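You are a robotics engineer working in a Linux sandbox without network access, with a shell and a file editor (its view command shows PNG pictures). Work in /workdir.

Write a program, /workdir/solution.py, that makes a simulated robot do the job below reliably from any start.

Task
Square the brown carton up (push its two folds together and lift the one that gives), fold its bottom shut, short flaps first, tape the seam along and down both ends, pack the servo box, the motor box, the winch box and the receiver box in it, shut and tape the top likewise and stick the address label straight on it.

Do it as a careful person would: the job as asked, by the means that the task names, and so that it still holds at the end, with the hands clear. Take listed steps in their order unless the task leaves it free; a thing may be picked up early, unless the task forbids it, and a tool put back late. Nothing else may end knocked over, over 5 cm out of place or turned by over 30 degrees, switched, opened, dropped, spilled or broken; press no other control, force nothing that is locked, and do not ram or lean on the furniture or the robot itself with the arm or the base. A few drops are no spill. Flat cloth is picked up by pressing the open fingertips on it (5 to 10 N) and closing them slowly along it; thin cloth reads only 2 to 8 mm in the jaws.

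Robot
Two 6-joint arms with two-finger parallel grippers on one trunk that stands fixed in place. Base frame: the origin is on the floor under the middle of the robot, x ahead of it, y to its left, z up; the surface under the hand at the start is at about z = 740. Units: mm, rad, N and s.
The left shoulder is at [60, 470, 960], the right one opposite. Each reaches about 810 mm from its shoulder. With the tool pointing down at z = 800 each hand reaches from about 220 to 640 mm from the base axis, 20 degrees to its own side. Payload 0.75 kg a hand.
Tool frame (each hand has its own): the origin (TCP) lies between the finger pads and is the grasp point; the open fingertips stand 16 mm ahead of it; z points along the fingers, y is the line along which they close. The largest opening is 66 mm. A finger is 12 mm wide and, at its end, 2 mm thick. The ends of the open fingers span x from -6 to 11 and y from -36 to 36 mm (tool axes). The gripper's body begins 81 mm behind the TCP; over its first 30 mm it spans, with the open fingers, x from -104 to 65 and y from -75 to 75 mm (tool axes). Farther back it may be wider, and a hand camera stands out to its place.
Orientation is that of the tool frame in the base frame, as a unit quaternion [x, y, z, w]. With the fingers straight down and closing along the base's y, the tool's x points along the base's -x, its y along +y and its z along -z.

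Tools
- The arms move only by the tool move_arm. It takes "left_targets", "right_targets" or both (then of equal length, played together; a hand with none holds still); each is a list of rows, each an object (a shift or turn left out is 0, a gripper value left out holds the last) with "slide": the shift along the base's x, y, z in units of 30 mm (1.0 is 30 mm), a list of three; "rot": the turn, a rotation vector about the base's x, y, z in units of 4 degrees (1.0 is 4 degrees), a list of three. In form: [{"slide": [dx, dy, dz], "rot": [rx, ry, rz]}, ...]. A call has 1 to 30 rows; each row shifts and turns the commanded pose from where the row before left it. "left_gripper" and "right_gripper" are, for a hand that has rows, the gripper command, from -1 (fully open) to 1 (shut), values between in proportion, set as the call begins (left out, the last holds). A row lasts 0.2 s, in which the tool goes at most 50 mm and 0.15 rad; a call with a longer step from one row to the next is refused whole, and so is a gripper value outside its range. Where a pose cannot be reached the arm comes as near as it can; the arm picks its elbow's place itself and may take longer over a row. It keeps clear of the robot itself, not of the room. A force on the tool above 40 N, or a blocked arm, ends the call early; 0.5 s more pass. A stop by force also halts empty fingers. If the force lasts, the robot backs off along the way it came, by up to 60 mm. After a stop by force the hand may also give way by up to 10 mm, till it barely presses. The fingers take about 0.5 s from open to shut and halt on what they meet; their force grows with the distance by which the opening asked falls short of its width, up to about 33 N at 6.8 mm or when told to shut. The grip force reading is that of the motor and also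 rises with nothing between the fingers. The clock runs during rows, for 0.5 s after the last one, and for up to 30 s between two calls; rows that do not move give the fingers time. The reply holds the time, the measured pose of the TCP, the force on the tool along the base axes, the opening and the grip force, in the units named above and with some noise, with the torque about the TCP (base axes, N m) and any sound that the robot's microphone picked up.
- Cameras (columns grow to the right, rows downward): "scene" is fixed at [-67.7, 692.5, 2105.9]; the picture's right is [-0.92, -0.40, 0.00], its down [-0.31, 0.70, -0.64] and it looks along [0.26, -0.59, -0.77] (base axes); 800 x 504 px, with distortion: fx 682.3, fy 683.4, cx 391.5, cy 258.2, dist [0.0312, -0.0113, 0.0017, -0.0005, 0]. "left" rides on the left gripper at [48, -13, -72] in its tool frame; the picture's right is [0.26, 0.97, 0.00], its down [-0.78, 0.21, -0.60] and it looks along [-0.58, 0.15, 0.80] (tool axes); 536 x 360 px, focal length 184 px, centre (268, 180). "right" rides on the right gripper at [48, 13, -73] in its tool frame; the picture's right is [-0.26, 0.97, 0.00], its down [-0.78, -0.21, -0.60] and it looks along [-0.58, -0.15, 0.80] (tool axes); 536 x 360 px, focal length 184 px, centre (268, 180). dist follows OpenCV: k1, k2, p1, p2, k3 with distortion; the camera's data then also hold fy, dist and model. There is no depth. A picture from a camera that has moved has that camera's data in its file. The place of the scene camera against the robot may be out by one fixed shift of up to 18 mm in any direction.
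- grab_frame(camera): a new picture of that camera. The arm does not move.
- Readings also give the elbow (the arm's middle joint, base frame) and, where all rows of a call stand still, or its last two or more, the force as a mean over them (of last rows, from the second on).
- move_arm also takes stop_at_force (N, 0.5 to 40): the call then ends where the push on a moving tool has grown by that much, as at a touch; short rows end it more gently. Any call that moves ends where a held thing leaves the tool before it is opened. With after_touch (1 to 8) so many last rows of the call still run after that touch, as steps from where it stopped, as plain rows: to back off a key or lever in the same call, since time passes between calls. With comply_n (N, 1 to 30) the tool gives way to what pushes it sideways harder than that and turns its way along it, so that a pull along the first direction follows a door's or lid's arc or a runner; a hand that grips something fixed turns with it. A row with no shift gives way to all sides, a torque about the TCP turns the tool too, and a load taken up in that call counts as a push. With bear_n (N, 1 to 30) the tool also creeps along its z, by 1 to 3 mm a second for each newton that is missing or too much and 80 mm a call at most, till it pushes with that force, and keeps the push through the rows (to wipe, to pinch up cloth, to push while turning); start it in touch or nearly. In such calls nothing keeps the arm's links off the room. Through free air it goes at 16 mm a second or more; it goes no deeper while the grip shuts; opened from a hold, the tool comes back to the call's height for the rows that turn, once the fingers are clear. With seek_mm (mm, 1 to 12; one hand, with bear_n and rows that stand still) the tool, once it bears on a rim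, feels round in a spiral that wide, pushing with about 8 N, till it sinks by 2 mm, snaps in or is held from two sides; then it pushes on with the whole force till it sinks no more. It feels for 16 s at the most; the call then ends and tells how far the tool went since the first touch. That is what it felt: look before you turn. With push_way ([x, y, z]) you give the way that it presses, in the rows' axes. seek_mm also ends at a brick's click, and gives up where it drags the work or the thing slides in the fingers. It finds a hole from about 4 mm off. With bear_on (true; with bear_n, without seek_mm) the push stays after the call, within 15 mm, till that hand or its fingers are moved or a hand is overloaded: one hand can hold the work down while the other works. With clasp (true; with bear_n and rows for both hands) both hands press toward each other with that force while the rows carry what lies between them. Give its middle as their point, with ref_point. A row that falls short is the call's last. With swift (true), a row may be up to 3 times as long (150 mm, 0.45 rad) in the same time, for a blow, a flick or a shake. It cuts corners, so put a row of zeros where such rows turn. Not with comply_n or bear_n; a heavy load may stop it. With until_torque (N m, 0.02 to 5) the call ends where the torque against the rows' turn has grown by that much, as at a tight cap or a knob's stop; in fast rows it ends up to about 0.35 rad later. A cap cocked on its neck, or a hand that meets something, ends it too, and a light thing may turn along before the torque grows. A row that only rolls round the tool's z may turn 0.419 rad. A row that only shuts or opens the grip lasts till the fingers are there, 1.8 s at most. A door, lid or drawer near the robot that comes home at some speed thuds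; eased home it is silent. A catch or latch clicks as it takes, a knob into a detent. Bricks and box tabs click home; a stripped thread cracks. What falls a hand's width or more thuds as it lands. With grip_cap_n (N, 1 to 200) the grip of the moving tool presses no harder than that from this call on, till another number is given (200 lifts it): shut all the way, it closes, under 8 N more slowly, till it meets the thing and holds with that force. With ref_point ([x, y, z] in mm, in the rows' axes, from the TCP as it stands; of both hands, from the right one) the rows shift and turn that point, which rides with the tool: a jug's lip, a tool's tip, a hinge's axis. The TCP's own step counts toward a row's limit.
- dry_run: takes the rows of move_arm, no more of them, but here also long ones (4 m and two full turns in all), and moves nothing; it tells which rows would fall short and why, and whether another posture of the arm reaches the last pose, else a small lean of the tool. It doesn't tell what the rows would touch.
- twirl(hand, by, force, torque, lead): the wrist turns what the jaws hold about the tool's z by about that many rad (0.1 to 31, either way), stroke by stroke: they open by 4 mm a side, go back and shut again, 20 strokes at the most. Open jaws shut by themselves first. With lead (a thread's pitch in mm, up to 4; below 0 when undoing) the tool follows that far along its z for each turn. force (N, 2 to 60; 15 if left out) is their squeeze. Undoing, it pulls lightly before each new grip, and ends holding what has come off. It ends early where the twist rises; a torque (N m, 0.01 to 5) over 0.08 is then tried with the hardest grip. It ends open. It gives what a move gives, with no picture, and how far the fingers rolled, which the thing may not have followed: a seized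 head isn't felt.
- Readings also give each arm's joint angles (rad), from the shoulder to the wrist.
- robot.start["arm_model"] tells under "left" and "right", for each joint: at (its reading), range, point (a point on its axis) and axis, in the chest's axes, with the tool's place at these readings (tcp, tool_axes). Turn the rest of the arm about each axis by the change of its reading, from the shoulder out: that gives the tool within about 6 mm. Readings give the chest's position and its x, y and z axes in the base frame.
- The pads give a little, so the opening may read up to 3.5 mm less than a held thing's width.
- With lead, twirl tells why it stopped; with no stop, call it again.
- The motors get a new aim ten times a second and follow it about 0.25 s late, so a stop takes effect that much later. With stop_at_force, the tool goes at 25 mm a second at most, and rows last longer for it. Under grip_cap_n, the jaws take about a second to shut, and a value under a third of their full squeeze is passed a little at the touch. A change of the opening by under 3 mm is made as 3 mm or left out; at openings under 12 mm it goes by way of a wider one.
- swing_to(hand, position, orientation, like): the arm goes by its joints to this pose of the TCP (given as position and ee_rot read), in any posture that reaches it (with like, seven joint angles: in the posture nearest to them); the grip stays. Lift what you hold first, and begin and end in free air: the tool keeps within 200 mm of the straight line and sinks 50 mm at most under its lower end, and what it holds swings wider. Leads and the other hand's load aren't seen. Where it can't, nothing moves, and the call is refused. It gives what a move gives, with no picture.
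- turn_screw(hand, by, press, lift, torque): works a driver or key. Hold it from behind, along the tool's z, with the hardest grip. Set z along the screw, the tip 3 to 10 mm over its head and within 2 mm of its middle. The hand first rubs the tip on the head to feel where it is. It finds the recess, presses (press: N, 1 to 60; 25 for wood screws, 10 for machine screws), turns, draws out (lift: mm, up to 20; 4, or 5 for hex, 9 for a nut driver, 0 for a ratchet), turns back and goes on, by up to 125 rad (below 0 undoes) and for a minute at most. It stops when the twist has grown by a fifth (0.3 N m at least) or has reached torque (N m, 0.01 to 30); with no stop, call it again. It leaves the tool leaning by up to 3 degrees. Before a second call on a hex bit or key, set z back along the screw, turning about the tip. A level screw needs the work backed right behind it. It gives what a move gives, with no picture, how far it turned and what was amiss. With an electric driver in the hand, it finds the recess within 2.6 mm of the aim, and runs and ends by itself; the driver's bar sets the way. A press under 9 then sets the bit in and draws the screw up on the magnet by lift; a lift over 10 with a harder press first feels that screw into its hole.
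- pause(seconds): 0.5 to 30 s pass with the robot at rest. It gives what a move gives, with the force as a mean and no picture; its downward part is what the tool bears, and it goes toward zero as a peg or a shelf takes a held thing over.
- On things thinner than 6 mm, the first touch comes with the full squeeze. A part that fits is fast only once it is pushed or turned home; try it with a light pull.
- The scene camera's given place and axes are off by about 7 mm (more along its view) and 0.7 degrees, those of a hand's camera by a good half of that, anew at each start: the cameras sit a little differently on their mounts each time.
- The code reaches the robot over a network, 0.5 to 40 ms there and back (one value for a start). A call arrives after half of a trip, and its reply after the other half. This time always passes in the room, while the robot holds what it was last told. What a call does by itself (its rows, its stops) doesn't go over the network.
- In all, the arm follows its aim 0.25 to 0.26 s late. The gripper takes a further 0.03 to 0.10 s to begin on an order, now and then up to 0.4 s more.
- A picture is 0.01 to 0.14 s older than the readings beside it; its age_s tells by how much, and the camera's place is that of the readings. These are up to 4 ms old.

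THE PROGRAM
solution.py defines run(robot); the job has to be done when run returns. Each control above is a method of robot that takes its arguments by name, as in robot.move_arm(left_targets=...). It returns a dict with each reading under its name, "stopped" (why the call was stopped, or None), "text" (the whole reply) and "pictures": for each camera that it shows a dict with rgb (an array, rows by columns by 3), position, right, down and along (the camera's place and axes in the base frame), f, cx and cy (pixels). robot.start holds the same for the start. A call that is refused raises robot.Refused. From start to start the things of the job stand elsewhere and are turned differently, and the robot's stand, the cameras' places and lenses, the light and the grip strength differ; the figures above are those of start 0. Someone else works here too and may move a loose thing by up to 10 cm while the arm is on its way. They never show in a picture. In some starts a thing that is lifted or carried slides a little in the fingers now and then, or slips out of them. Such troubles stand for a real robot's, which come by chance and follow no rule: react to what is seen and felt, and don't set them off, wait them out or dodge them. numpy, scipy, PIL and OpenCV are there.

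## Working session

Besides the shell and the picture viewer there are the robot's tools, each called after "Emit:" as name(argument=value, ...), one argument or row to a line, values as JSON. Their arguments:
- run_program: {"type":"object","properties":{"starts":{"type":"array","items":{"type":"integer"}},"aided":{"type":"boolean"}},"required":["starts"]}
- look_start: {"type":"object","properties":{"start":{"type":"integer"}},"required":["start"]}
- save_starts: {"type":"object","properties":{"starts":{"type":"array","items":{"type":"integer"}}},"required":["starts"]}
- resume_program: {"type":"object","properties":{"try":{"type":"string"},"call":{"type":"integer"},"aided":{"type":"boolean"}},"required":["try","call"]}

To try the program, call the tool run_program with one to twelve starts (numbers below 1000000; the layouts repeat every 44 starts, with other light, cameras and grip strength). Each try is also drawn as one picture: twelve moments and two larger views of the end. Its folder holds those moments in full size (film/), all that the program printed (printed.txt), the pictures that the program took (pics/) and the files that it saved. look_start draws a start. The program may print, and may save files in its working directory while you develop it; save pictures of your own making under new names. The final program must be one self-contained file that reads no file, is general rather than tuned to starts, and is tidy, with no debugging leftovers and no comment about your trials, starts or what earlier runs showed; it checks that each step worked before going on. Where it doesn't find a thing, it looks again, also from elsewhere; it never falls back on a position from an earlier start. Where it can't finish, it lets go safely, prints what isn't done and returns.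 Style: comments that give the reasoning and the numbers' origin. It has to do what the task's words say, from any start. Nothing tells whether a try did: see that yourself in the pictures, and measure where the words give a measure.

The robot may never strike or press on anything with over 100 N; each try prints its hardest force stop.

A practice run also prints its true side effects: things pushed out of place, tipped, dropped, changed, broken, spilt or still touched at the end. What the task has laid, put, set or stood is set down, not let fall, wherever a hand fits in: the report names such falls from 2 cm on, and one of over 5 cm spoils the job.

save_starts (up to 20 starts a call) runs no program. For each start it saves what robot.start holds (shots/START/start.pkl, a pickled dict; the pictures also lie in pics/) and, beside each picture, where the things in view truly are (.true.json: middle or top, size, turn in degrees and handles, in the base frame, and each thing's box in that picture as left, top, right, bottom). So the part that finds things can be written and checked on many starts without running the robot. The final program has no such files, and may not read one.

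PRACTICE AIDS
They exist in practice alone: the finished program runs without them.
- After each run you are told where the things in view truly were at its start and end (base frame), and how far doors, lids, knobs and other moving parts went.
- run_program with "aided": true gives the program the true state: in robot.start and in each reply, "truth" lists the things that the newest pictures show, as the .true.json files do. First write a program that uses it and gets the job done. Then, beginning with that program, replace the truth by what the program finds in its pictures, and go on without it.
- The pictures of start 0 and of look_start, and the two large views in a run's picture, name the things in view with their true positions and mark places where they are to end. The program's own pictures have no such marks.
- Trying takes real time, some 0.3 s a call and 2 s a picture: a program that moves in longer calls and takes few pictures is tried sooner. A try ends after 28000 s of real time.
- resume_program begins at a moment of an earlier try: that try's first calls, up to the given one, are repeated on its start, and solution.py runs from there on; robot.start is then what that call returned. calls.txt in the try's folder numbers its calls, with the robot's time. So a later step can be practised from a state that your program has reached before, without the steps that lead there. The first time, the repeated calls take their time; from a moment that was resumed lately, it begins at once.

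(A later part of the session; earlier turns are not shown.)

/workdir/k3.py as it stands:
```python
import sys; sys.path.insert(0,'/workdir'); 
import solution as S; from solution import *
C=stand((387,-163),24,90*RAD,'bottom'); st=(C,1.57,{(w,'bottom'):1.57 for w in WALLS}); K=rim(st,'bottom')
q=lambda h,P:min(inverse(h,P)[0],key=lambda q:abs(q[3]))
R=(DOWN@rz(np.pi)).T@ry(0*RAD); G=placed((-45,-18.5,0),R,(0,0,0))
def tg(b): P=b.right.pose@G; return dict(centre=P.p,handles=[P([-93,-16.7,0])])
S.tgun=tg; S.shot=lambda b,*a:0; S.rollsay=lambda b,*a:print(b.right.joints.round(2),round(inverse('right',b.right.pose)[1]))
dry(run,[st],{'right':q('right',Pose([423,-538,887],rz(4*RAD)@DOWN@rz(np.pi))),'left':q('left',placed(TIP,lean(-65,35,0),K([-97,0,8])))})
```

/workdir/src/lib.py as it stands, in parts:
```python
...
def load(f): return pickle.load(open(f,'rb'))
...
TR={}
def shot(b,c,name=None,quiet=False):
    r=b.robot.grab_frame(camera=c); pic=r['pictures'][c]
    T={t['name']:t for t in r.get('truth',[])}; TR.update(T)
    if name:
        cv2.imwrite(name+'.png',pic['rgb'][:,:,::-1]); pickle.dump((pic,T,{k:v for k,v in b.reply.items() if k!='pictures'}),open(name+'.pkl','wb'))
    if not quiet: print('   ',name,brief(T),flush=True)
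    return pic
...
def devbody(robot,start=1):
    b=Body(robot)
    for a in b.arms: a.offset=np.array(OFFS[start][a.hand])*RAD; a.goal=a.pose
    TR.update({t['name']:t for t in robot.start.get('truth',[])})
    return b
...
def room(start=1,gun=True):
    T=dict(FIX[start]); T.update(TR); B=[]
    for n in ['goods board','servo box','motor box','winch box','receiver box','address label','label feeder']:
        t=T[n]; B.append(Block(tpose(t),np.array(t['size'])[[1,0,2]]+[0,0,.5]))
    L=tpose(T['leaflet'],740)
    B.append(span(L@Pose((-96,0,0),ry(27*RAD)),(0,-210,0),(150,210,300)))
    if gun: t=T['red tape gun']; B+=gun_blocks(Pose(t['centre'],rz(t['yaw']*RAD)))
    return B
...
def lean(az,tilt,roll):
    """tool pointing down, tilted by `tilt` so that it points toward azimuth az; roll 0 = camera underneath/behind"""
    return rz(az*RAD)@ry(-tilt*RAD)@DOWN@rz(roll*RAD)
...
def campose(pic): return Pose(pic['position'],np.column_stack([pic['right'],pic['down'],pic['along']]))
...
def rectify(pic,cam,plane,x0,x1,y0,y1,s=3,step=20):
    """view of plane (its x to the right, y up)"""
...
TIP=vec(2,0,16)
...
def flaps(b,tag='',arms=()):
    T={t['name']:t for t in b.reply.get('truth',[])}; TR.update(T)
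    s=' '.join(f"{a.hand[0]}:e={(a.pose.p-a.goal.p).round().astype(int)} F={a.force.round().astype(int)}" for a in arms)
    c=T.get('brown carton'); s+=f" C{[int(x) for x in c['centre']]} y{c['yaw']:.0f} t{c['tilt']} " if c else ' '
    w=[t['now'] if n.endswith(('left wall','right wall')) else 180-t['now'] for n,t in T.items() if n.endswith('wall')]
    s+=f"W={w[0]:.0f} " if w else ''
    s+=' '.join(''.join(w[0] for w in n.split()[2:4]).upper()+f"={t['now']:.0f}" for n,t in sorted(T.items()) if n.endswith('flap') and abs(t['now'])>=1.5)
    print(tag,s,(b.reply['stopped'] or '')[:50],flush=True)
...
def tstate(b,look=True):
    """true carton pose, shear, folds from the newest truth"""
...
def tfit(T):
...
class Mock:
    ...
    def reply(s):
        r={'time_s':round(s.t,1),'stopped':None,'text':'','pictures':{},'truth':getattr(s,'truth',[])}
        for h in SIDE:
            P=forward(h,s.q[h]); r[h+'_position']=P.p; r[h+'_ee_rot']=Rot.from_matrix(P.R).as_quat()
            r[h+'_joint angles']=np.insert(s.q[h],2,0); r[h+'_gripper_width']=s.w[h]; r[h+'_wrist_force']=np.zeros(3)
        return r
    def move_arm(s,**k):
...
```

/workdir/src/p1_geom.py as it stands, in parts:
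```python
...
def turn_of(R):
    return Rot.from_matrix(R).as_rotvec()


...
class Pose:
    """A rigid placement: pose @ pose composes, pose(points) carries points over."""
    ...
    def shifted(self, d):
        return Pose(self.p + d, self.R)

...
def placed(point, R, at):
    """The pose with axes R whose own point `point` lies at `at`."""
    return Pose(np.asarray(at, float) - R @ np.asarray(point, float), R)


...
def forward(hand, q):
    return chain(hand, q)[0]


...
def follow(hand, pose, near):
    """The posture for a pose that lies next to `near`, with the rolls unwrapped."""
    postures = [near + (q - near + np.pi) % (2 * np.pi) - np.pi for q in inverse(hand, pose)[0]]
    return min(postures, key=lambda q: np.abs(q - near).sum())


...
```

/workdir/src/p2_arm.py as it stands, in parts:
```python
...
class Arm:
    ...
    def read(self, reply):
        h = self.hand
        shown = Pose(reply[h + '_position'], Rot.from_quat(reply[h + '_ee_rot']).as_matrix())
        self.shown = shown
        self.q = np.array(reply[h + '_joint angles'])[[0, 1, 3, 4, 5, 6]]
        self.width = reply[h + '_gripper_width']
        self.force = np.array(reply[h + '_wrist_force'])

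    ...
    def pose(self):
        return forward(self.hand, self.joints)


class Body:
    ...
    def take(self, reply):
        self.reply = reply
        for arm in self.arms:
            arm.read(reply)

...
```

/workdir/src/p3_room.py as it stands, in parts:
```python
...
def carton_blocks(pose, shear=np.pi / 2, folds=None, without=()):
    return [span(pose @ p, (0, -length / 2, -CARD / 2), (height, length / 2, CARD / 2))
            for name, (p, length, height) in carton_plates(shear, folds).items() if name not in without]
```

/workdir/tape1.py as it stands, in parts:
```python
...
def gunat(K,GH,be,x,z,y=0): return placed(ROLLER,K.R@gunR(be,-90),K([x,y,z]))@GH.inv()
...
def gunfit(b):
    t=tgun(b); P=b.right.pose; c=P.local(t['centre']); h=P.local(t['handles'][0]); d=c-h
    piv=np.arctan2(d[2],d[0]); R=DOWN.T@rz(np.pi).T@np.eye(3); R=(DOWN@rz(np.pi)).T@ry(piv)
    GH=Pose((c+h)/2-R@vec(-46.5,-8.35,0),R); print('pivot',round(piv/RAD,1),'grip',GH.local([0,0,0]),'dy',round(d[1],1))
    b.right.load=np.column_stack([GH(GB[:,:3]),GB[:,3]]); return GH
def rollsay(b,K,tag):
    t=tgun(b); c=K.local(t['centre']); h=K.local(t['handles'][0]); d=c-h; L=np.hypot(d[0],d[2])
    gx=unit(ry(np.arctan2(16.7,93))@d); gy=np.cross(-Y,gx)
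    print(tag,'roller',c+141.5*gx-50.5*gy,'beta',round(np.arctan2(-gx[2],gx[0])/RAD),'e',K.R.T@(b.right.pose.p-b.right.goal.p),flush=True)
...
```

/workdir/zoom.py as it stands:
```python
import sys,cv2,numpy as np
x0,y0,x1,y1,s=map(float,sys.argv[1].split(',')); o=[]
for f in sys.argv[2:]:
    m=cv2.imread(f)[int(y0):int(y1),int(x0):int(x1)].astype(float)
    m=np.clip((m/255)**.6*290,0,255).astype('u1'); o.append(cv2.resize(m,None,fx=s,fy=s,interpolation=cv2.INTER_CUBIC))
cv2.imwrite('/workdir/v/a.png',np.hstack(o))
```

```bash
cd /workdir; python3 zoom.py 280,130,520,370,3 runs/049_start1/t1.png; cat runs/043_start1/printed.txt | cut -c1-150; cat runs/043_start1/solution.py
```

```text
   >> taken
start roller [46.8 11.5 15. ] beta 63 e [0. 0. 0.]
   >> heard: rip
left off  C[305, -197, 876] y-66 t90 W=91 BB=90 BT=-2 FB=90 LB=90 LT=6 RB=90 
   >> heard: snap
pivot 56.0 grip [-102.1  -19.4   -0.1] dy -16.7
pivot 34.4 grip [-100.8  -19.4    2.8] dy -17.1
pivot 17.1 grip [-98.8 -19.8   5.1] dy -16.4
pivot 17.3 grip [-100.   -20.4    6.7] dy -17.2
above roller [31.5  0.6 25.2] beta 70 e [0.7 0.3 0. ]
   >> heard: rip
   >> heard: rip, rip, rip
   >> heard: rip
top  C[304, -197, 876] y-66 t90 W=91 BB=90 FB=90 LB=90 LT=6 
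top roller [-90.    2.9  13.5] beta 52 e [-1.2 -1.6  2.3]
   >> heard: rip, rip
edge  C[304, -197, 876] y-66 t90 W=91 BB=90 FB=90 LB=90 LT=6 
edge roller [-87.9   5.7  14.2] beta 39 e [-1.2 -3.6  3.9]
   >> heard: rip, rip
down  C[304, -197, 876] y-66 t90 W=91 BB=90 FB=90 LB=90 LT=6 
down roller [-50.6   2.3  15. ] beta 26 e [ 0.7 -3.6  8. ]
   >> heard: rip
cut  C[304, -197, 876] y-66 t90 W=91 BB=90 FB=90 LB=90 LT=6 
   >> heard: rip, rip
import sys; sys.path.insert(0,'/workdir/src')
from lib import *
for f in ('close1','sq2','tape1'): exec(open(f'/workdir/{f}.py').read())
def run(robot):
    b=devbody(robot); L,Rt=b.left,b.right
    st=tstate(b); K=rim(st,'bottom'); rollsay(b,K,'start'); RM=room(gun=False)+carton_blocks(*st)
    b.go(Rt,Rt.pose.shifted(Z*70),step=8); shot(b,'scene','a0',True)
    b.go(L,L.pose.shifted(Z*60),step=8); flaps(b,'left off'); 
    travel(b,L,Pose(K([-300,190,10]),lean(-100,55,180)),RM); shot(b,'left','a1',True)
    P=Pose(K([40,0,290]),K.R@lean(90,60,0)); b.go(Rt,P,step=20); gunfit(b)
    for t in (90,108): b.go(Rt,Pose(K([40,0,270]),K.R@lean(90,t,0)),step=15,rest=3); GH=gunfit(b)
    g=lambda *a: gunat(K,GH,*a)
    b.go(Rt,g(70,30,60),g(70,30,25),within=2,step=15); GH=gunfit(b); b.go(Rt,g(70,30,25),within=2); rollsay(b,K,'above')
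    b.go(Rt,g(70,30,4),step=4,press=[Rt]); b.go(Rt,g(55,-100,4),step=6,press=[Rt]); flaps(b,'top'); rollsay(b,K,'top')
    b.go(Rt,g(52,-122,4),g(50,-128,-5),g(50,-122,-20),step=4,press=[Rt]); flaps(b,'edge'); rollsay(b,K,'edge'); shot(b,'left','a2',True)
    b.go(Rt,g(50,-120,-65),step=4,press=[Rt]); flaps(b,'down'); rollsay(b,K,'down')
    b.go(Rt,g(66,-126,-65),step=4,press=[Rt]); flaps(b,'cut')
    b.go(Rt,g(60,-160,-60),g(60,-160,40),step=10); shot(b,'left','a3',True); shot(b,'scene','a4',True)
```

View /workdir/v/a.png

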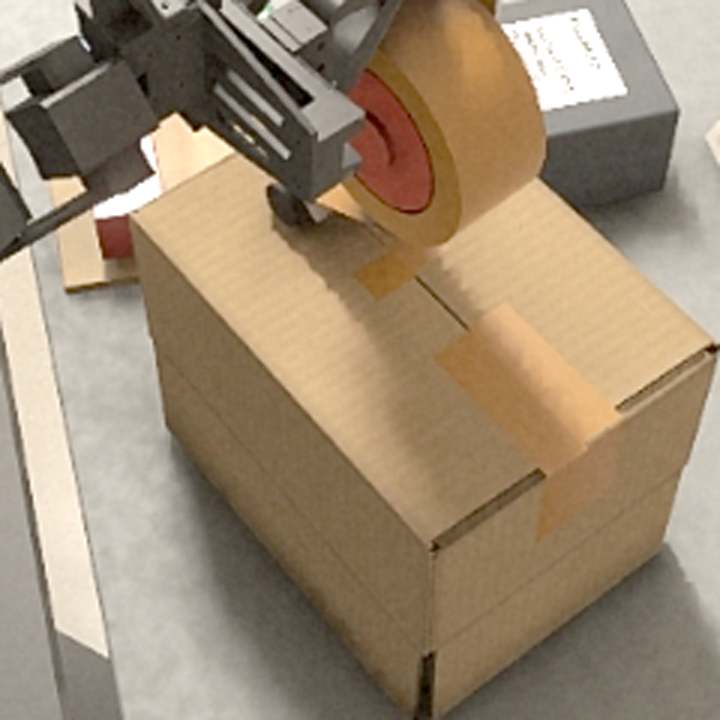

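```bash
cd /workdir; cat > k1.py <<'E'
import sys; sys.path.insert(0,'/workdir/src')
from lib import *
for f in ('close1','sq2','tape1'): exec(open(f'/workdir/{f}.py').read())
o=[]
for f in sys.argv[1:]:
    pic,T,rep=load(f); TR.update(T); st=tfit(T); K=rim(st,'bottom')
    cam=campose(pic)
    a=rectify(pic,cam,K@Pose([0,0,2.3]),-140,140,-60,60,s=2.5)
    W=K@Pose([123.75,0,0],ry(90*RAD))
    o.append(np.hstack([a,rectify(pic,cam,W,-10,110,-60,60,s=2.5)]))
cv2.imwrite('v/a.png',np.vstack(o))
E
python3 k1.py runs/048_start1/t1.pkl runs/049_start1/t1.pkl
```

```text
(no output)
```

View /workdir/v/a.png

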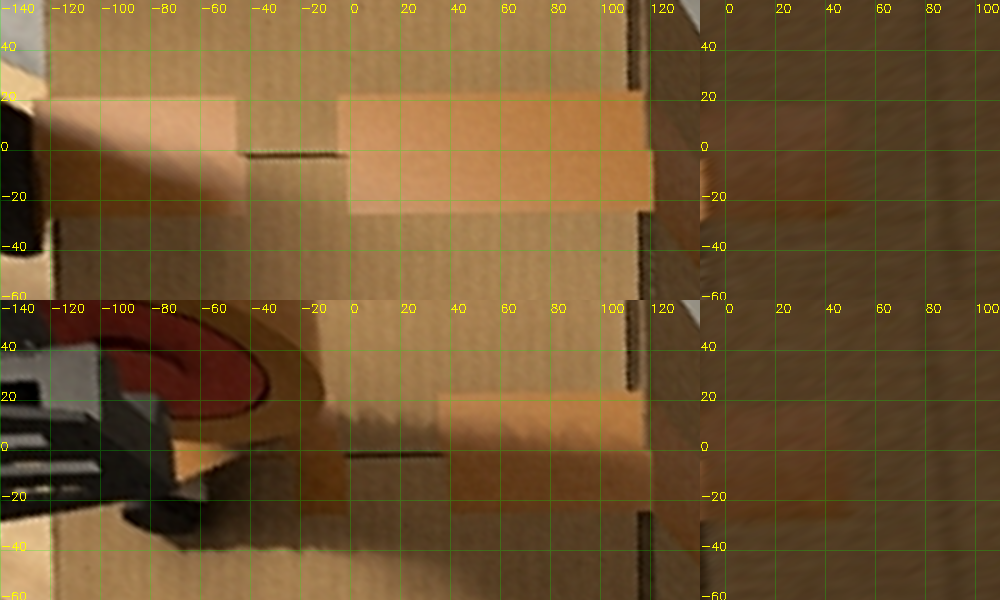

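```bash
cd /workdir
cat > solution.py <<'E'
import sys; sys.path.insert(0,'/workdir/src')
from lib import *
for f in ('close1','sq2','tape1'): exec(open(f'/workdir/{f}.py').read())
def run(robot):
    b=devbody(robot); L,Rt=b.left,b.right
    st=tstate(b); K=rim(st,'bottom'); RM=room(gun=False)+carton_blocks(*st)
    GH=gunfit(b)
    g=lambda *a: gunat(K,GH,*a)
    b.go(Rt,g(130,118,-75),step=5,press=[Rt]); rollsay(b,K,'in')
    b.go(Rt,g(130,118,-15),step=4,press=[Rt]); rollsay(b,K,'up')
    b.go(Rt,g(130,122,4),g(110,116,6),g(78,100,2),step=4,press=[Rt]); rollsay(b,K,'over')
    for x in (55,10):
        b.go(Rt,g(75,x,2),step=8,press=[Rt]); rollsay(b,K,'top')
    b.go(L,L.pose.shifted(Z*70),L.pose.shifted(Z*120+Y*200+X*60),step=25); flaps(b,'L')
    for x in (-35,-80,-115):
        b.go(Rt,g(75,x,2),step=8,press=[Rt]); flaps(b,'top',[Rt]); rollsay(b,K,'top')
    b.go(Rt,g(70,-135,3),g(60,-146,-2),step=5,press=[Rt]); flaps(b,'edge',[Rt]); rollsay(b,K,'edge')
    b.go(Rt,g(25,-146,-8),step=10,press=[Rt]); flaps(b,'turn',[Rt]); rollsay(b,K,'turn'); shot(b,'scene','t1',True)
    for z in (-25,-45,-65):
        b.go(Rt,g(25,-128,z),step=4,press=[Rt]); flaps(b,'down',[Rt]); rollsay(b,K,'down')
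    shot(b,'scene','t2',True)
E
python3 k3.py | tail -8
```

```text
[ 1.2  0.   2.  -2.   0.9  1.9] 240
[ 1.3  0.1  1.9 -1.9  1.   1.9] 216
[ 1.4  0.3  1.7 -1.8  1.1  1.5] 161
[ 1.5  0.7  1.4 -1.8  1.2  0.9] 101
[ 1.5  0.6  1.5 -1.8  1.2  1. ] 119
[ 1.5  0.7  1.5 -1.9  1.2  1.1] 120
[ 1.5  0.7  1.5 -1.9  1.2  1.1] 121
calls 17 t 57
```

Emit:
resume_program(
  try="048_start1",
  call=174,
  aided=true,
)

```text
start 1: the program ran to its end; ended at 260 s after 34 calls; force stops 0; side effects: post gun is still touched; post gun does not stay where it was left; picture: runs/050_start1/film.png
truly, at the start (base frame, mm): brown carton middle [395.0, -148.0, 742.0], turned -90.0 degrees; servo box middle [289.0, 159.0, 765.0], turned -96.0 degrees; brown carton inside top [350.0, -148.0, 828.0], turned -90.0 degrees; motor box middle [279.0, 59.0, 769.0], turned -96.0 degrees; winch box middle [382.0, 149.0, 767.0], turned -96.0 degrees; receiver box middle [372.0, 50.0, 761.0], turned -96.0 degrees; address label middle [519.0, 82.0, 815.0], turned -90.0 degrees; goods board middle [331.0, 104.0, 744.0], turned -96.0 degrees; brown carton back wall middle [395.0, -318.0, 752.0], turned to 178.0 degrees (shut 90.0, open 0.0); brown carton back bottom flap middle [301.0, -318.0, 752.0], turned to 0.0 degrees (shut 90.0, open 0.0); brown carton left wall middle [395.0, -113.0, 749.0], turned to 2.0 degrees (shut 90.0, open 0.0); brown carton front bottom flap middle [301.0, -148.0, 742.0], turned to 0.0 degrees (shut 90.0, open 0.0); brown carton left bottom flap middle [305.0, -113.0, 749.0], turned to 0.0 degrees (shut 90.0, open 0.0); brown carton right wall middle [395.0, -353.0, 745.0], turned to 2.0 degrees (shut 90.0, open 0.0); brown carton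 right bottom flap middle [305.0, -353.0, 745.0], turned to -0.0 degrees (shut 90.0, open 0.0); brown carton back top flap middle [489.0, -318.0, 752.0], turned to 0.0 degrees (shut 90.0, open 0.0)
truly, at the end (base frame, mm): brown carton middle [313.0, -219.0, 876.0], turned -66.0 degrees; servo box middle [272.0, 185.0, 765.0], turned -93.0 degrees; brown carton inside top [393.0, -184.0, 921.0], turned -66.0 degrees; motor box middle [267.0, 86.0, 769.0], turned -93.0 degrees; winch box middle [366.0, 180.0, 767.0], turned -93.0 degrees; address label middle [519.0, 82.0, 815.0], turned -90.0 degrees; red tape gun middle [294.0, 45.0, 973.0], turned -65.0 degrees; brown carton left wall middle [343.0, -71.0, 876.0], turned to 91.1 degrees (shut 90.0, open 0.0); brown carton left bottom flap middle [361.0, -110.0, 923.0], turned to 89.9 degrees (shut 90.0, open 0.0); goods board middle [316.0, 133.0, 744.0], turned -93.0 degrees; brown carton left top flap middle [345.0, -75.0, 787.0], turned to 5.9 degrees (shut 90.0, open 0.0); brown carton back bottom flap middle [431.0, -164.0, 927.0], turned to 90.1 degrees (shut 90.0, open 0.0); label feeder middle [545.0, 82.0, 777.0], turned -90.0 degrees; brown carton front bottom flap middle [353.0, -202.0, 927.0], turned to 90.1 degrees (shut 90.0, open 0.0); brown carton back wall middle [471.0, -146.0, 876.0], turned to 88.9 degrees (shut 90.0, open 0.0); brown carton back top flap middle [472.0, -145.0, 783.0], turned to -2.2 degrees (shut 90.0, open 0.0)
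truly, parts that move: brown carton back wall turns from 90 (shut) to 0 (open) degrees: 178 at the start, 88.9 to 178 on the way, 88.9 at the end; brown carton back bottom flap turns from 90 (shut) to 0 (open) degrees: 0 at the start, 0 to 90.3 on the way, 90.1 at the end; brown carton left wall turns from 90 (shut) to 0 (open) degrees: 2 at the start, 2 to 91.1 on the way, 91.1 at the end; brown carton front bottom flap turns from 90 (shut) to 0 (open) degrees: 0 at the start, 0 to 90.3 on the way, 90.1 at the end; brown carton left bottom flap turns from 90 (shut) to 0 (open) degrees: 0 at the start, 0 to 90 on the way, 89.9 at the end; brown carton right wall turns from 90 (shut) to 0 (open) degrees: 2 at the start, 2 to 91.1 on the way, 91.1 at the end; brown carton right bottom flap turns from 90 (shut) to 0 (open) degrees: -0 at the start, -0 to 90 on the way, 89.9 at the end; brown carton back top flap turns from 90 (shut) to 0 (open) degrees: 0 at the start, -2.2 to 0 on the way, -2.2 at the end
pivot 0.4 grip [-41.2 -13.1   3.9] dy -16.9
in roller [136.5   0.9 -81. ] beta 124 e [ 4.4 -4.1 10.4]
   >> heard: rip
up roller [136.1   6.5 -25.5] beta 123 e [2.5 1.8 8.1]
   >> heard: rip, rip
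over roller [109.9   4.1  13.9] beta 76 e [-2.9  3.2 13.7]
top roller [67.4  3.2 14.3] beta 73 e [-1.8  2.4 12.7]
   >> heard: rip
top roller [24.9  5.3 14.2] beta 72 e [-2.8  3.4 11.5]
L  C[304, -195, 876] y-67 t90 W=91 BB=90 FB=90 LB=90 LT=6 RB=90 
   >> heard: rip
top r:e=[ 2  2 11] F=[ -2 -10  -2] C[304, -196, 876] y-67 t90 W=91 BB=90 FB=90 LB=90 LT=6 RB=90 
top roller [-18.1   5.   14.2] beta 72 e [-1.3  3.2 10.8]
top r:e=[ 1  4 11] F=[-1 -9 -1] C[304, -195, 876] y-67 t90 W=91 BB=90 FB=90 LB=90 LT=6 RB=90 
top roller [-66.4   6.   14.3] beta 73 e [-3.6  2.8 11.5]
   >> heard: snap
top r:e=[ 0  5 11] F=[ -1 -10  -1] C[304, -195, 876] y-67 t90 W=91 BB=90 FB=90 LB=90 RB=90 
top roller [-100.4    4.8   14.2] beta 72 e [-4.5  2.1 10.7]
edge r:e=[1 6 3] F=[  0 -12  -5] C[304, -197, 876] y-68 t90 W=91 BB=90 FB=90 LB=90 LT=6 
edge roller [-133.2    5.9    5.9] beta 58 e [-4.6  3.3  2.6]
turn r:e=[ 0  6 -1] F=[  0 -13  -2] C[307, -202, 876] y-67 t90 W=91 BB=90 BT=-2 FB=90 LB=90 LT=6 
turn roller [-138.8    9.4    2.7] beta 23 e [-5.   2.7 -0.7]
down r:e=[  2   3 -11] F=[ -1  16 -10] C[313, -219, 876] y-66 t90 W=91 BB=90 BT=-2 FB=90 LB=90 LT=6 
down roller [-115.5    9.2  -20.8] beta 22 e [ -1.5   3.1 -10.7]
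down r:e=[ 1  0 -2] F=[1 2 0] C[313, -219, 876] y-66 t90 W=91 BB=90 BT=-2 FB=90 LB=90 LT=6 
down roller [-114.7    4.8  -34.1] beta 22 e [ 0.4  0.9 -2.1]
down r:e=[-1  0 -4] F=[1 1 0] C[313, -219, 876] y-66 t90 W=91 BB=90 BT=-2 FB=90 LB=90 LT=6 
down roller [-114.     3.9  -52.9] beta 22 e [-0.8 -0.9 -3.5]
```

```bash
cd /workdir; python3 k1.py runs/050_start1/t1.pkl runs/050_start1/t2.pkl; ls runs/050_start1/film
```

```text
00_209s.png
01_219s.png
02_221s.png
03_236s.png
04_240s.png
05_245s.png
06_248s.png
07_252s.png
08_255s.png
09_259s.png
10_260s.png
11_260s.png
```

View /workdir/v/a.png

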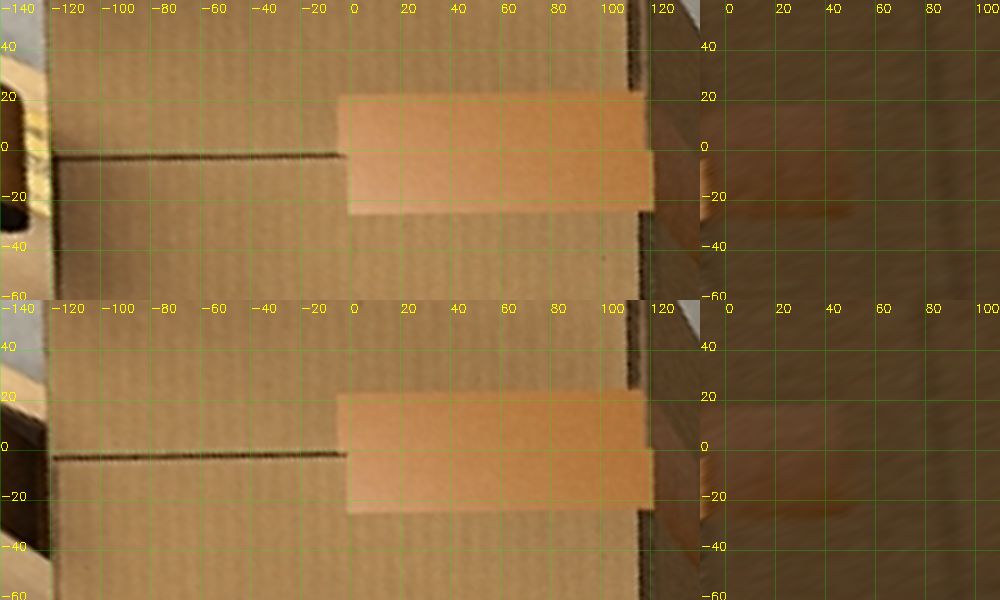

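```bash
cd /workdir; cat > solution.py <<'E'
import sys; sys.path.insert(0,'/workdir/src')
from lib import *
def run(robot):
    b=devbody(robot); log=[]; rng=np.random.default_rng(0)
    cmd={a:a.shown for a in b.arms}
    for a in b.arms: a.offset[:]=0
    def mv(a,to):
        n=int(max(1,*np.ceil(np.divide(cmd[a].gap(to),(30,.1))))); rows=[]
        for i in range(n):
            rows.append({'slide':list((to.p-cmd[a].p)/n/30),'rot':list(turn_of(to.R@cmd[a].R.T)/n/4/RAD)})
        b.take(robot.move_arm(**{a.hand+'_targets':rows+[{'slide':[0,0,0]}]*4,a.hand+'_gripper':1})); cmd[a]=to
        log.append((a.hand,to.p,to.R,a.q.copy(),a.force.copy(),b.reply[a.hand+'_ft_torque'],b.reply['stopped']))
    a=b.right
    for R,p in ((lean(0,0,0),(400,-670)),(lean(-90,45,0),(400,-700)),(lean(0,45,0),(600,-650)),(lean(60,45,0),(600,-600))):
        mv(a,placed(TIP,R,(*p,900))); mv(a,placed(TIP,R,(*p,770)))
        for d in ((0,0,745),(0,0,735),(0,0,725),(0,0,718),(6,0,718),(-6,0,718),(0,8,718),(0,-8,718),(0,0,730)):
            mv(a,placed(TIP,R,vec(*p,0)+d))
            if b.reply['stopped']: print('stop'); cmd[a]=a.shown
        mv(a,placed(TIP,R,(*p,900)))
    pickle.dump(log,open('log.pkl','wb'))
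E
cat > k1.py <<'E'
import sys; sys.path.insert(0,'/workdir/src')
from lib import *
def jac(h,q):
    P=forward(h,q); J=[]
    for i in range(6):
        Q=forward(h,q+1e-5*np.eye(6)[i]); J.append(np.r_[(Q.p-P.p)/1000,turn_of(Q.R@P.R.T)]/1e-5)
    return np.array(J).T
log=load(sys.argv[1]); A=[];B=[]
for h,p,R,q,F,M,s in log:
    if s: break
    A.append(follow(h,Pose(p,R),q)-q); B.append(jac(h,q).T@np.r_[F,M])
A=np.array(A);B=np.array(B); print(len(A)); np.set_printoptions(precision=2)
for i in range(6):
    k=np.polyfit(A[:,i],B[:,i],1); print(i,k,'res',np.std(B[:,i]-np.polyval(k,A[:,i])).round(3),'range',(A[:,i].min()/RAD).round(2),(A[:,i].max()/RAD).round(2))
E
python3 - <<'E'
import pickle
d=pickle.load(open('/workdir/shots/16/start.pkl','rb')); print(d['right_position'])
E
```

```text
[276.8, -84.7, 1060.7]
```

Emit:
run_program(
  starts=[16],
  aided=true,
)

```text
start 16: the program ran to its end; ended at 90 s after 48 calls; force stops 1, the hardest at 40 N; side effects: none; picture: runs/051_start16/film.png
truly, at the start (base frame, mm): brown carton middle [395.0, -48.0, 742.0], turned -90.0 degrees; servo box middle [285.0, 250.0, 765.0], turned -94.0 degrees; brown carton inside top [350.0, -48.0, 828.0], turned -90.0 degrees; motor box middle [278.0, 150.0, 769.0], turned -94.0 degrees; winch box middle [379.0, 244.0, 767.0], turned -94.0 degrees; receiver box middle [372.0, 144.0, 761.0], turned -94.0 degrees; address label middle [519.0, 182.0, 815.0], turned -90.0 degrees; goods board middle [329.0, 197.0, 744.0], turned -94.0 degrees; brown carton left bottom flap middle [305.0, -13.0, 749.0], turned to 0.0 degrees (shut 90.0, open 0.0); brown carton front bottom flap middle [301.0, -48.0, 742.0], turned to 0.0 degrees (shut 90.0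, open 0.0); label feeder middle [545.0, 182.0, 777.0], turned -90.0 degrees; brown carton back bottom flap middle [301.0, -218.0, 752.0], turned to 0.0 degrees (shut 90.0, open 0.0); brown carton left wall middle [395.0, -13.0, 749.0], turned to 2.0 degrees (shut 90.0, open 0.0); brown carton back wall middle [395.0, -218.0, 752.0], turned to 178.0 degrees (shut 90.0, open 0.0); brown carton left top flap middle [485.0, -13.0, 749.0], turned to 0.0 degrees (shut 90.0, open 0.0); brown carton front top flap middle [489.0, -48.0, 742.0], turned to 0.0 degrees (shut 90.0, open 0.0)
truly, at the end (base frame, mm): brown carton middle [395.0, -48.0, 742.0], turned -90.0 degrees; servo box middle [285.0, 250.0, 765.0], turned -94.0 degrees; brown carton inside top [350.0, -48.0, 828.0], turned -90.0 degrees; motor box middle [278.0, 150.0, 769.0], turned -94.0 degrees; winch box middle [379.0, 244.0, 767.0], turned -94.0 degrees; receiver box middle [372.0, 144.0, 761.0], turned -94.0 degrees; address label middle [519.0, 182.0, 815.0], turned -90.0 degrees; red tape gun middle [418.0, -408.0, 769.0], turned 12.0 degrees; goods board middle [329.0, 197.0, 744.0], turned -94.0 degrees; label feeder middle [545.0, 182.0, 777.0], turned -90.0 degrees; brown carton left wall middle [395.0, -13.0, 749.0], turned to 2.0 degrees (shut 90.0, open 0.0); brown carton left bottom flap middle [305.0, -13.0, 749.0], turned to 0.0 degrees (shut 90.0, open 0.0); brown carton left top flap middle [485.0, -13.0, 749.0], turned to 0.0 degrees (shut 90.0, open 0.0); brown carton front bottom flap middle [301.0, -48.0, 742.0], turned to 0.0 degrees (shut 90.0, open 0.0); brown carton front top flap middle [489.0, -48.0, 742.0], turned to 0.0 degrees (shut 90.0, open 0.0); brown carton back top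 flap middle [489.0, -218.0, 752.0], turned to 0.0 degrees (shut 90.0, open 0.0)
truly, parts that move: brown carton left bottom flap turns from 90 (shut) to 0 (open) degrees: 0 at the start, 0 to 0 on the way, 0 at the end; brown carton front bottom flap turns from 90 (shut) to 0 (open) degrees: 0 at the start, 0 to 0 on the way, 0 at the end; brown carton back bottom flap turns from 90 (shut) to 0 (open) degrees: 0 at the start, 0 to 0 on the way, 0 at the end; brown carton left wall turns from 90 (shut) to 0 (open) degrees: 2 at the start, 2 to 2 on the way, 2 at the end; brown carton back wall turns from 90 (shut) to 0 (open) degrees: 178 at the start, 178 to 178 on the way, 178 at the end; brown carton left top flap turns from 90 (shut) to 0 (open) degrees: 0 at the start, 0 to 0 on the way, 0 at the end; brown carton front top flap turns from 90 (shut) to 0 (open) degrees: 0 at the start, 0 to 0 on the way, 0 at the end; brown carton back top flap turns from 90 (shut) to 0 (open) degrees: 0 at the start, 0 to 0 on the way, 0 at the end
   >> stopped in row 3 (right hand): the force on the tool passed its limit at 40 N (the readings are from after the stop); the commanded pose is now the measured one
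   >> the right forearm leant on something, up to 19 N
   >> stopped in row 11 (right hand): the arm was blocked (forearm on something outside); the commanded pose is now the measured one
   >> the right forearm leant on something, up to 7 N
   >> the right forearm leant on something, up to 6 N
   >> the right forearm leant on something, up to 11 N
   >> stopped in row 4 (right hand): the arm was blocked; the commanded pose is now the measured one
```

```bash
cd /workdir; python3 k1.py runs/051_start16/log.pkl; python3 - <<'E'
import pickle,numpy as np
np.set_printoptions(precision=1,suppress=True)
for i,l in enumerate(pickle.load(open('/workdir/runs/051_start16/log.pkl','rb'))):
    if l[6] or i<12: print(i,l[1],l[4],(l[6] or '')[:30])
E
```

```text
1
0 [285.06   0.81] res 0.0 range 0.16 0.16
1 [-15.8   -0.14] res 0.0 range 0.49 0.49
2 [3356.95    2.42] res 0.0 range 0.04 0.04
3 [-8.32  0.23] res 0.0 range -1.6 -1.6
4 [-56.6   1.4] res 0.0 range -1.41 -1.41
5 [86.53  0.16] res 0.0 range 0.11 0.11
0 [ 402. -670.  916.] [-13.1  13.2   0.5] 
1 [ 402. -670.  786.] [-2.4  1.7 -5.5] stopped in row 3 (right hand):
2 [ 402. -670.  761.] [ 2.1 -1.9  4.2] 
3 [ 402. -670.  751.] [1.7 1.1 5.2] 
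4 [ 402. -670.  741.] [2.9 0.5 6.2] 
5 [ 402. -670.  734.] [ 2.5 -0.3  4.2] 
6 [ 408. -670.  734.] [-9.6  6.5  0. ] 
7 [ 396. -670.  734.] [ 7.8 -4.4 -0.4] 
8 [ 402. -662.  734.] [ 4.4 -2.6 -1.8] 
9 [ 402. -678.  734.] [-10.5  12.3  -2.1] 
10 [ 402. -670.  746.] [-0.7  0.1 -7.3] 
11 [ 402. -670.  916.] [ 0.3  1.2 -8.1] 
36 [ 595.1 -608.6  912.7] [12.2 -7.4  3.5] stopped in row 11 (right hand)
47 [ 595.1 -608.6  912.7] [ 5.5 -3.6  1.7] stopped in row 4 (right hand):/workdir/k1.py:14: RankWarning: Polyfit may be poorly conditioned
  k=np.polyfit(A[:,i],B[:,i],1); print(i,k,'res',np.std(B[:,i]-np.polyval(k,A[:,i])).round(3),'range',(A[:,i].min()/RAD).round(2),(A[:,i].max()/RAD).round(2))
/workdir/k1.py:14: RankWarning: Polyfit may be poorly conditioned
  k=np.polyfit(A[:,i],B[:,i],1); print(i,k,'res',np.std(B[:,i]-np.polyval(k,A[:,i])).round(3),'range',(A[:,i].min()/RAD).round(2),(A[:,i].max()/RAD).round(2))
/workdir/k1.py:14: RankWarning: Polyfit may be poorly conditioned
  k=np.polyfit(A[:,i],B[:,i],1); print(i,k,'res',np.std(B[:,i]-np.polyval(k,A[:,i])).round(3),'range',(A[:,i].min()/RAD).round(2),(A[:,i].max()/RAD).round(2))
/workdir/k1.py:14: RankWarning: Polyfit may be poorly conditioned
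  k=np.polyfit(A[:,i],B[:,i],1); print(i,k,'res',np.std(B[:,i]-np.polyval(k,A[:,i])).round(3),'range',(A[:,i].min()/RAD).round(2),(A[:,i].max()/RAD).round(2))
/workdir/k1.py:14: RankWarning: Polyfit may be poorly conditioned
  k=np.polyfit(A[:,i],B[:,i],1); print(i,k,'res',np.std(B[:,i]-np.polyval(k,A[:,i])).round(3),'range',(A[:,i].min()/RAD).round(2),(A[:,i].max()/RAD).round(2))
/workdir/k1.py:14: RankWarning: Polyfit may be poorly conditioned
  k=np.polyfit(A[:,i],B[:,i],1); print(i,k,'res',np.std(B[:,i]-np.polyval(k,A[:,i])).round(3),'range',(A[:,i].min()/RAD).round(2),(A[:,i].max()/RAD).round(2))
```

```bash
cd /workdir; cat > k2.py <<'E'
exec(open('k1.py').read().split('log=load')[0])
log=load('runs/051_start16/log.pkl'); A=[];B=[]; np.set_printoptions(precision=2)
for h,p,R,q,F,M,s in log:
    A.append(follow(h,Pose(p,R),q)-q); B.append(jac(h,q).T@np.r_[F,M])
A=np.array(A);B=np.array(B)
I=[i for i in range(2,35) if np.allclose(log[i][2],log[i+1][2]) and np.linalg.norm(log[i][1]-log[i+1][1])<30]
dA=np.array([A[i+1]-A[i] for i in I]); dB=np.array([B[i+1]-B[i] for i in I])
for i in range(6):
    k=dA[:,i]@dB[:,i]/(dA[:,i]@dA[:,i]); print(i,round(k,1),'res',np.std(dB[:,i]-k*dA[:,i]).round(3),'rms',np.std(dB[:,i]).round(2))
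E
python3 k2.py
```

```text
0 -105.6 res 0.956 rms 1.14
1 -31.3 res 0.951 rms 1.06
2 -121.6 res 2.419 rms 3.3
3 9.7 res 0.512 rms 0.55
4 24.2 res 1.498 rms 1.54
5 -0.4 res 0.058 rms 0.06
```

```bash
cd /workdir; python3 - <<'E'
s=open('solution.py').read()
a=s.index('    for R,p in'); b=s.index('    pickle.dump')
s=s[:a]+'''    for R,p in ((lean(0,0,0),(420,-180)),(lean(110,45,0),(420,-180)),(lean(-20,45,0),(420,-180))):
        mv(a,placed(TIP,R,(*p,900))); mv(a,placed(TIP,R,(*p,790)))
        for d in ((0,0,765),(0,0,755),(0,0,745),(0,0,735),(0,0,728),(0,0,745),(0,0,790),(20,0,790),(-20,0,790),(0,20,790),(0,-20,790)):
            mv(a,placed(TIP,R,vec(*p,0)+d))
        mv(a,placed(TIP,R,(*p,900)))
'''+s[b:]
open('solution.py','w').write(s)
E
```

```text
(no output)
```

Emit:
run_program(
  starts=[16],
  aided=true,
)

```text
start 16: the program ran to its end; ended at 80 s after 42 calls; force stops 1, the hardest at 40 N; side effects: none; picture: runs/052_start16/film.png
truly, at the start (base frame, mm): brown carton middle [395.0, -48.0, 742.0], turned -90.0 degrees; servo box middle [285.0, 250.0, 765.0], turned -94.0 degrees; brown carton inside top [350.0, -48.0, 828.0], turned -90.0 degrees; motor box middle [278.0, 150.0, 769.0], turned -94.0 degrees; winch box middle [379.0, 244.0, 767.0], turned -94.0 degrees; receiver box middle [372.0, 144.0, 761.0], turned -94.0 degrees; address label middle [519.0, 182.0, 815.0], turned -90.0 degrees; goods board middle [329.0, 197.0, 744.0], turned -94.0 degrees; brown carton left bottom flap middle [305.0, -13.0, 749.0], turned to 0.0 degrees (shut 90.0, open 0.0); brown carton front bottom flap middle [301.0, -48.0, 742.0], turned to 0.0 degrees (shut 90.0, open 0.0); label feeder middle [545.0, 182.0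, 777.0], turned -90.0 degrees; brown carton back bottom flap middle [301.0, -218.0, 752.0], turned to 0.0 degrees (shut 90.0, open 0.0); brown carton left wall middle [395.0, -13.0, 749.0], turned to 2.0 degrees (shut 90.0, open 0.0); brown carton back wall middle [395.0, -218.0, 752.0], turned to 178.0 degrees (shut 90.0, open 0.0); brown carton left top flap middle [485.0, -13.0, 749.0], turned to 0.0 degrees (shut 90.0, open 0.0); brown carton front top flap middle [489.0, -48.0, 742.0], turned to 0.0 degrees (shut 90.0, open 0.0)
truly, at the end (base frame, mm): brown carton middle [403.0, -42.0, 742.0], turned -91.0 degrees; servo box middle [285.0, 250.0, 765.0], turned -94.0 degrees; brown carton inside top [358.0, -42.0, 828.0], turned -91.0 degrees; motor box middle [278.0, 150.0, 769.0], turned -94.0 degrees; winch box middle [379.0, 244.0, 767.0], turned -94.0 degrees; receiver box middle [372.0, 144.0, 761.0], turned -94.0 degrees; address label middle [519.0, 182.0, 815.0], turned -90.0 degrees; brown carton back wall middle [401.0, -212.0, 752.0], turned to 178.0 degrees (shut 90.0, open 0.0); brown carton back top flap middle [495.0, -213.0, 752.0], turned to 0.0 degrees (shut 90.0, open 0.0); brown carton back bottom flap middle [307.0, -211.0, 752.0], turned to 0.0 degrees (shut 90.0, open 0.0); brown carton front top flap middle [497.0, -43.0, 742.0], turned to 0.0 degrees (shut 90.0, open 0.0); brown carton left wall middle [403.0, -7.0, 749.0], turned to 2.0 degrees (shut 90.0, open 0.0); brown carton front bottom flap middle [309.0, -41.0, 742.0], turned to -0.0 degrees (shut 90.0, open 0.0); brown carton left top flap middle [493.0, -8.0, 749.0], turned to 0.0 degrees (shut 90.0, open 0.0); brown carton left bottom flap middle [313.0, -6.0, 749.0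], turned to 0.0 degrees (shut 90.0, open 0.0); red tape gun middle [418.0, -408.0, 769.0], turned 12.0 degrees
truly, parts that move: brown carton left bottom flap turns from 90 (shut) to 0 (open) degrees: 0 at the start, 0 to 0 on the way, 0 at the end; brown carton front bottom flap turns from 90 (shut) to 0 (open) degrees: 0 at the start, 0 to 0 on the way, -0 at the end; brown carton back bottom flap turns from 90 (shut) to 0 (open) degrees: 0 at the start, 0 to 0 on the way, 0 at the end; brown carton left wall turns from 90 (shut) to 0 (open) degrees: 2 at the start, 2 to 2 on the way, 2 at the end; brown carton back wall turns from 90 (shut) to 0 (open) degrees: 178 at the start, 178 to 178 on the way, 178 at the end; brown carton left top flap turns from 90 (shut) to 0 (open) degrees: 0 at the start, 0 to 0 on the way, 0 at the end; brown carton front top flap turns from 90 (shut) to 0 (open) degrees: 0 at the start, 0 to 0 on the way, 0 at the end; brown carton back top flap turns from 90 (shut) to 0 (open) degrees: 0 at the start, 0 to 0 on the way, 0 at the end
   >> stopped in row 2 (right hand): the force on the tool passed its limit at 40 N (the readings are from after the stop); the commanded pose is now the measured one
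```

```bash
cd /workdir; python3 k1.py runs/052_start16/log.pkl 2>/dev/null; cat >> k1.py <<'E'
if len(sys.argv)>2:
    for i in range(len(A)): print(log[i][1].round(),(A[i]/RAD),B[i],log[i][4])
E
python3 k1.py runs/052_start16/log.pkl 1 | sed -n '22,36p'
```

```text
20
0 [-6.8   0.27] res 0.608 range -0.1 0.48
1 [-125.63   -0.03] res 1.972 range -1.35 3.71
2 [5.15 0.35] res 2.335 range -2.02 0.99
3 [-4.51 -0.07] res 0.259 range -0.52 1.33
4 [-47.83   0.77] res 1.643 range -3.41 1.13
5 [-1.19 -0.01] res 0.031 range -2.01 0.75
[ 423. -189.  913.] [ 0.04 -0.44  0.99  0.78 -2.03 -1.37] [ 1.81  0.32  3.28 -0.82  1.94 -0.  ] [-11.5  -3.4   0.1]
[ 423. -189.  803.] [ 0.15  0.26  0.82  1.29 -2.11 -1.36] [-0.45 -1.85 -1.46  0.45  0.14 -0.03] [2.5 0.1 3.8]
[ 423. -189.  778.] [ 0.15  0.35  0.38  1.29 -2.03 -1.51] [ 0.84 -1.32  0.72  0.01  1.4   0.02] [-4.  -1.2  5.2]
[ 423. -189.  768.] [ 0.15  0.47  0.15  1.33 -2.25 -1.68] [ 1.13 -1.37  2.8  -0.69  2.56  0.  ] [-10.4  -5.2   8.4]
[ 423. -189.  758.] [ 0.27  1.65  0.15  1.03 -2.85 -1.77] [ 1.07 -6.06  1.88 -0.14  4.12  0.03] [-13.7  -7.8  20.8]
[ 423. -189.  748.] [ 0.27  2.61  0.31  0.84 -3.41 -2.01] [ 1.04 -9.44  1.95  0.08  5.88  0.08] [-18.  -11.4  30.9]
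```

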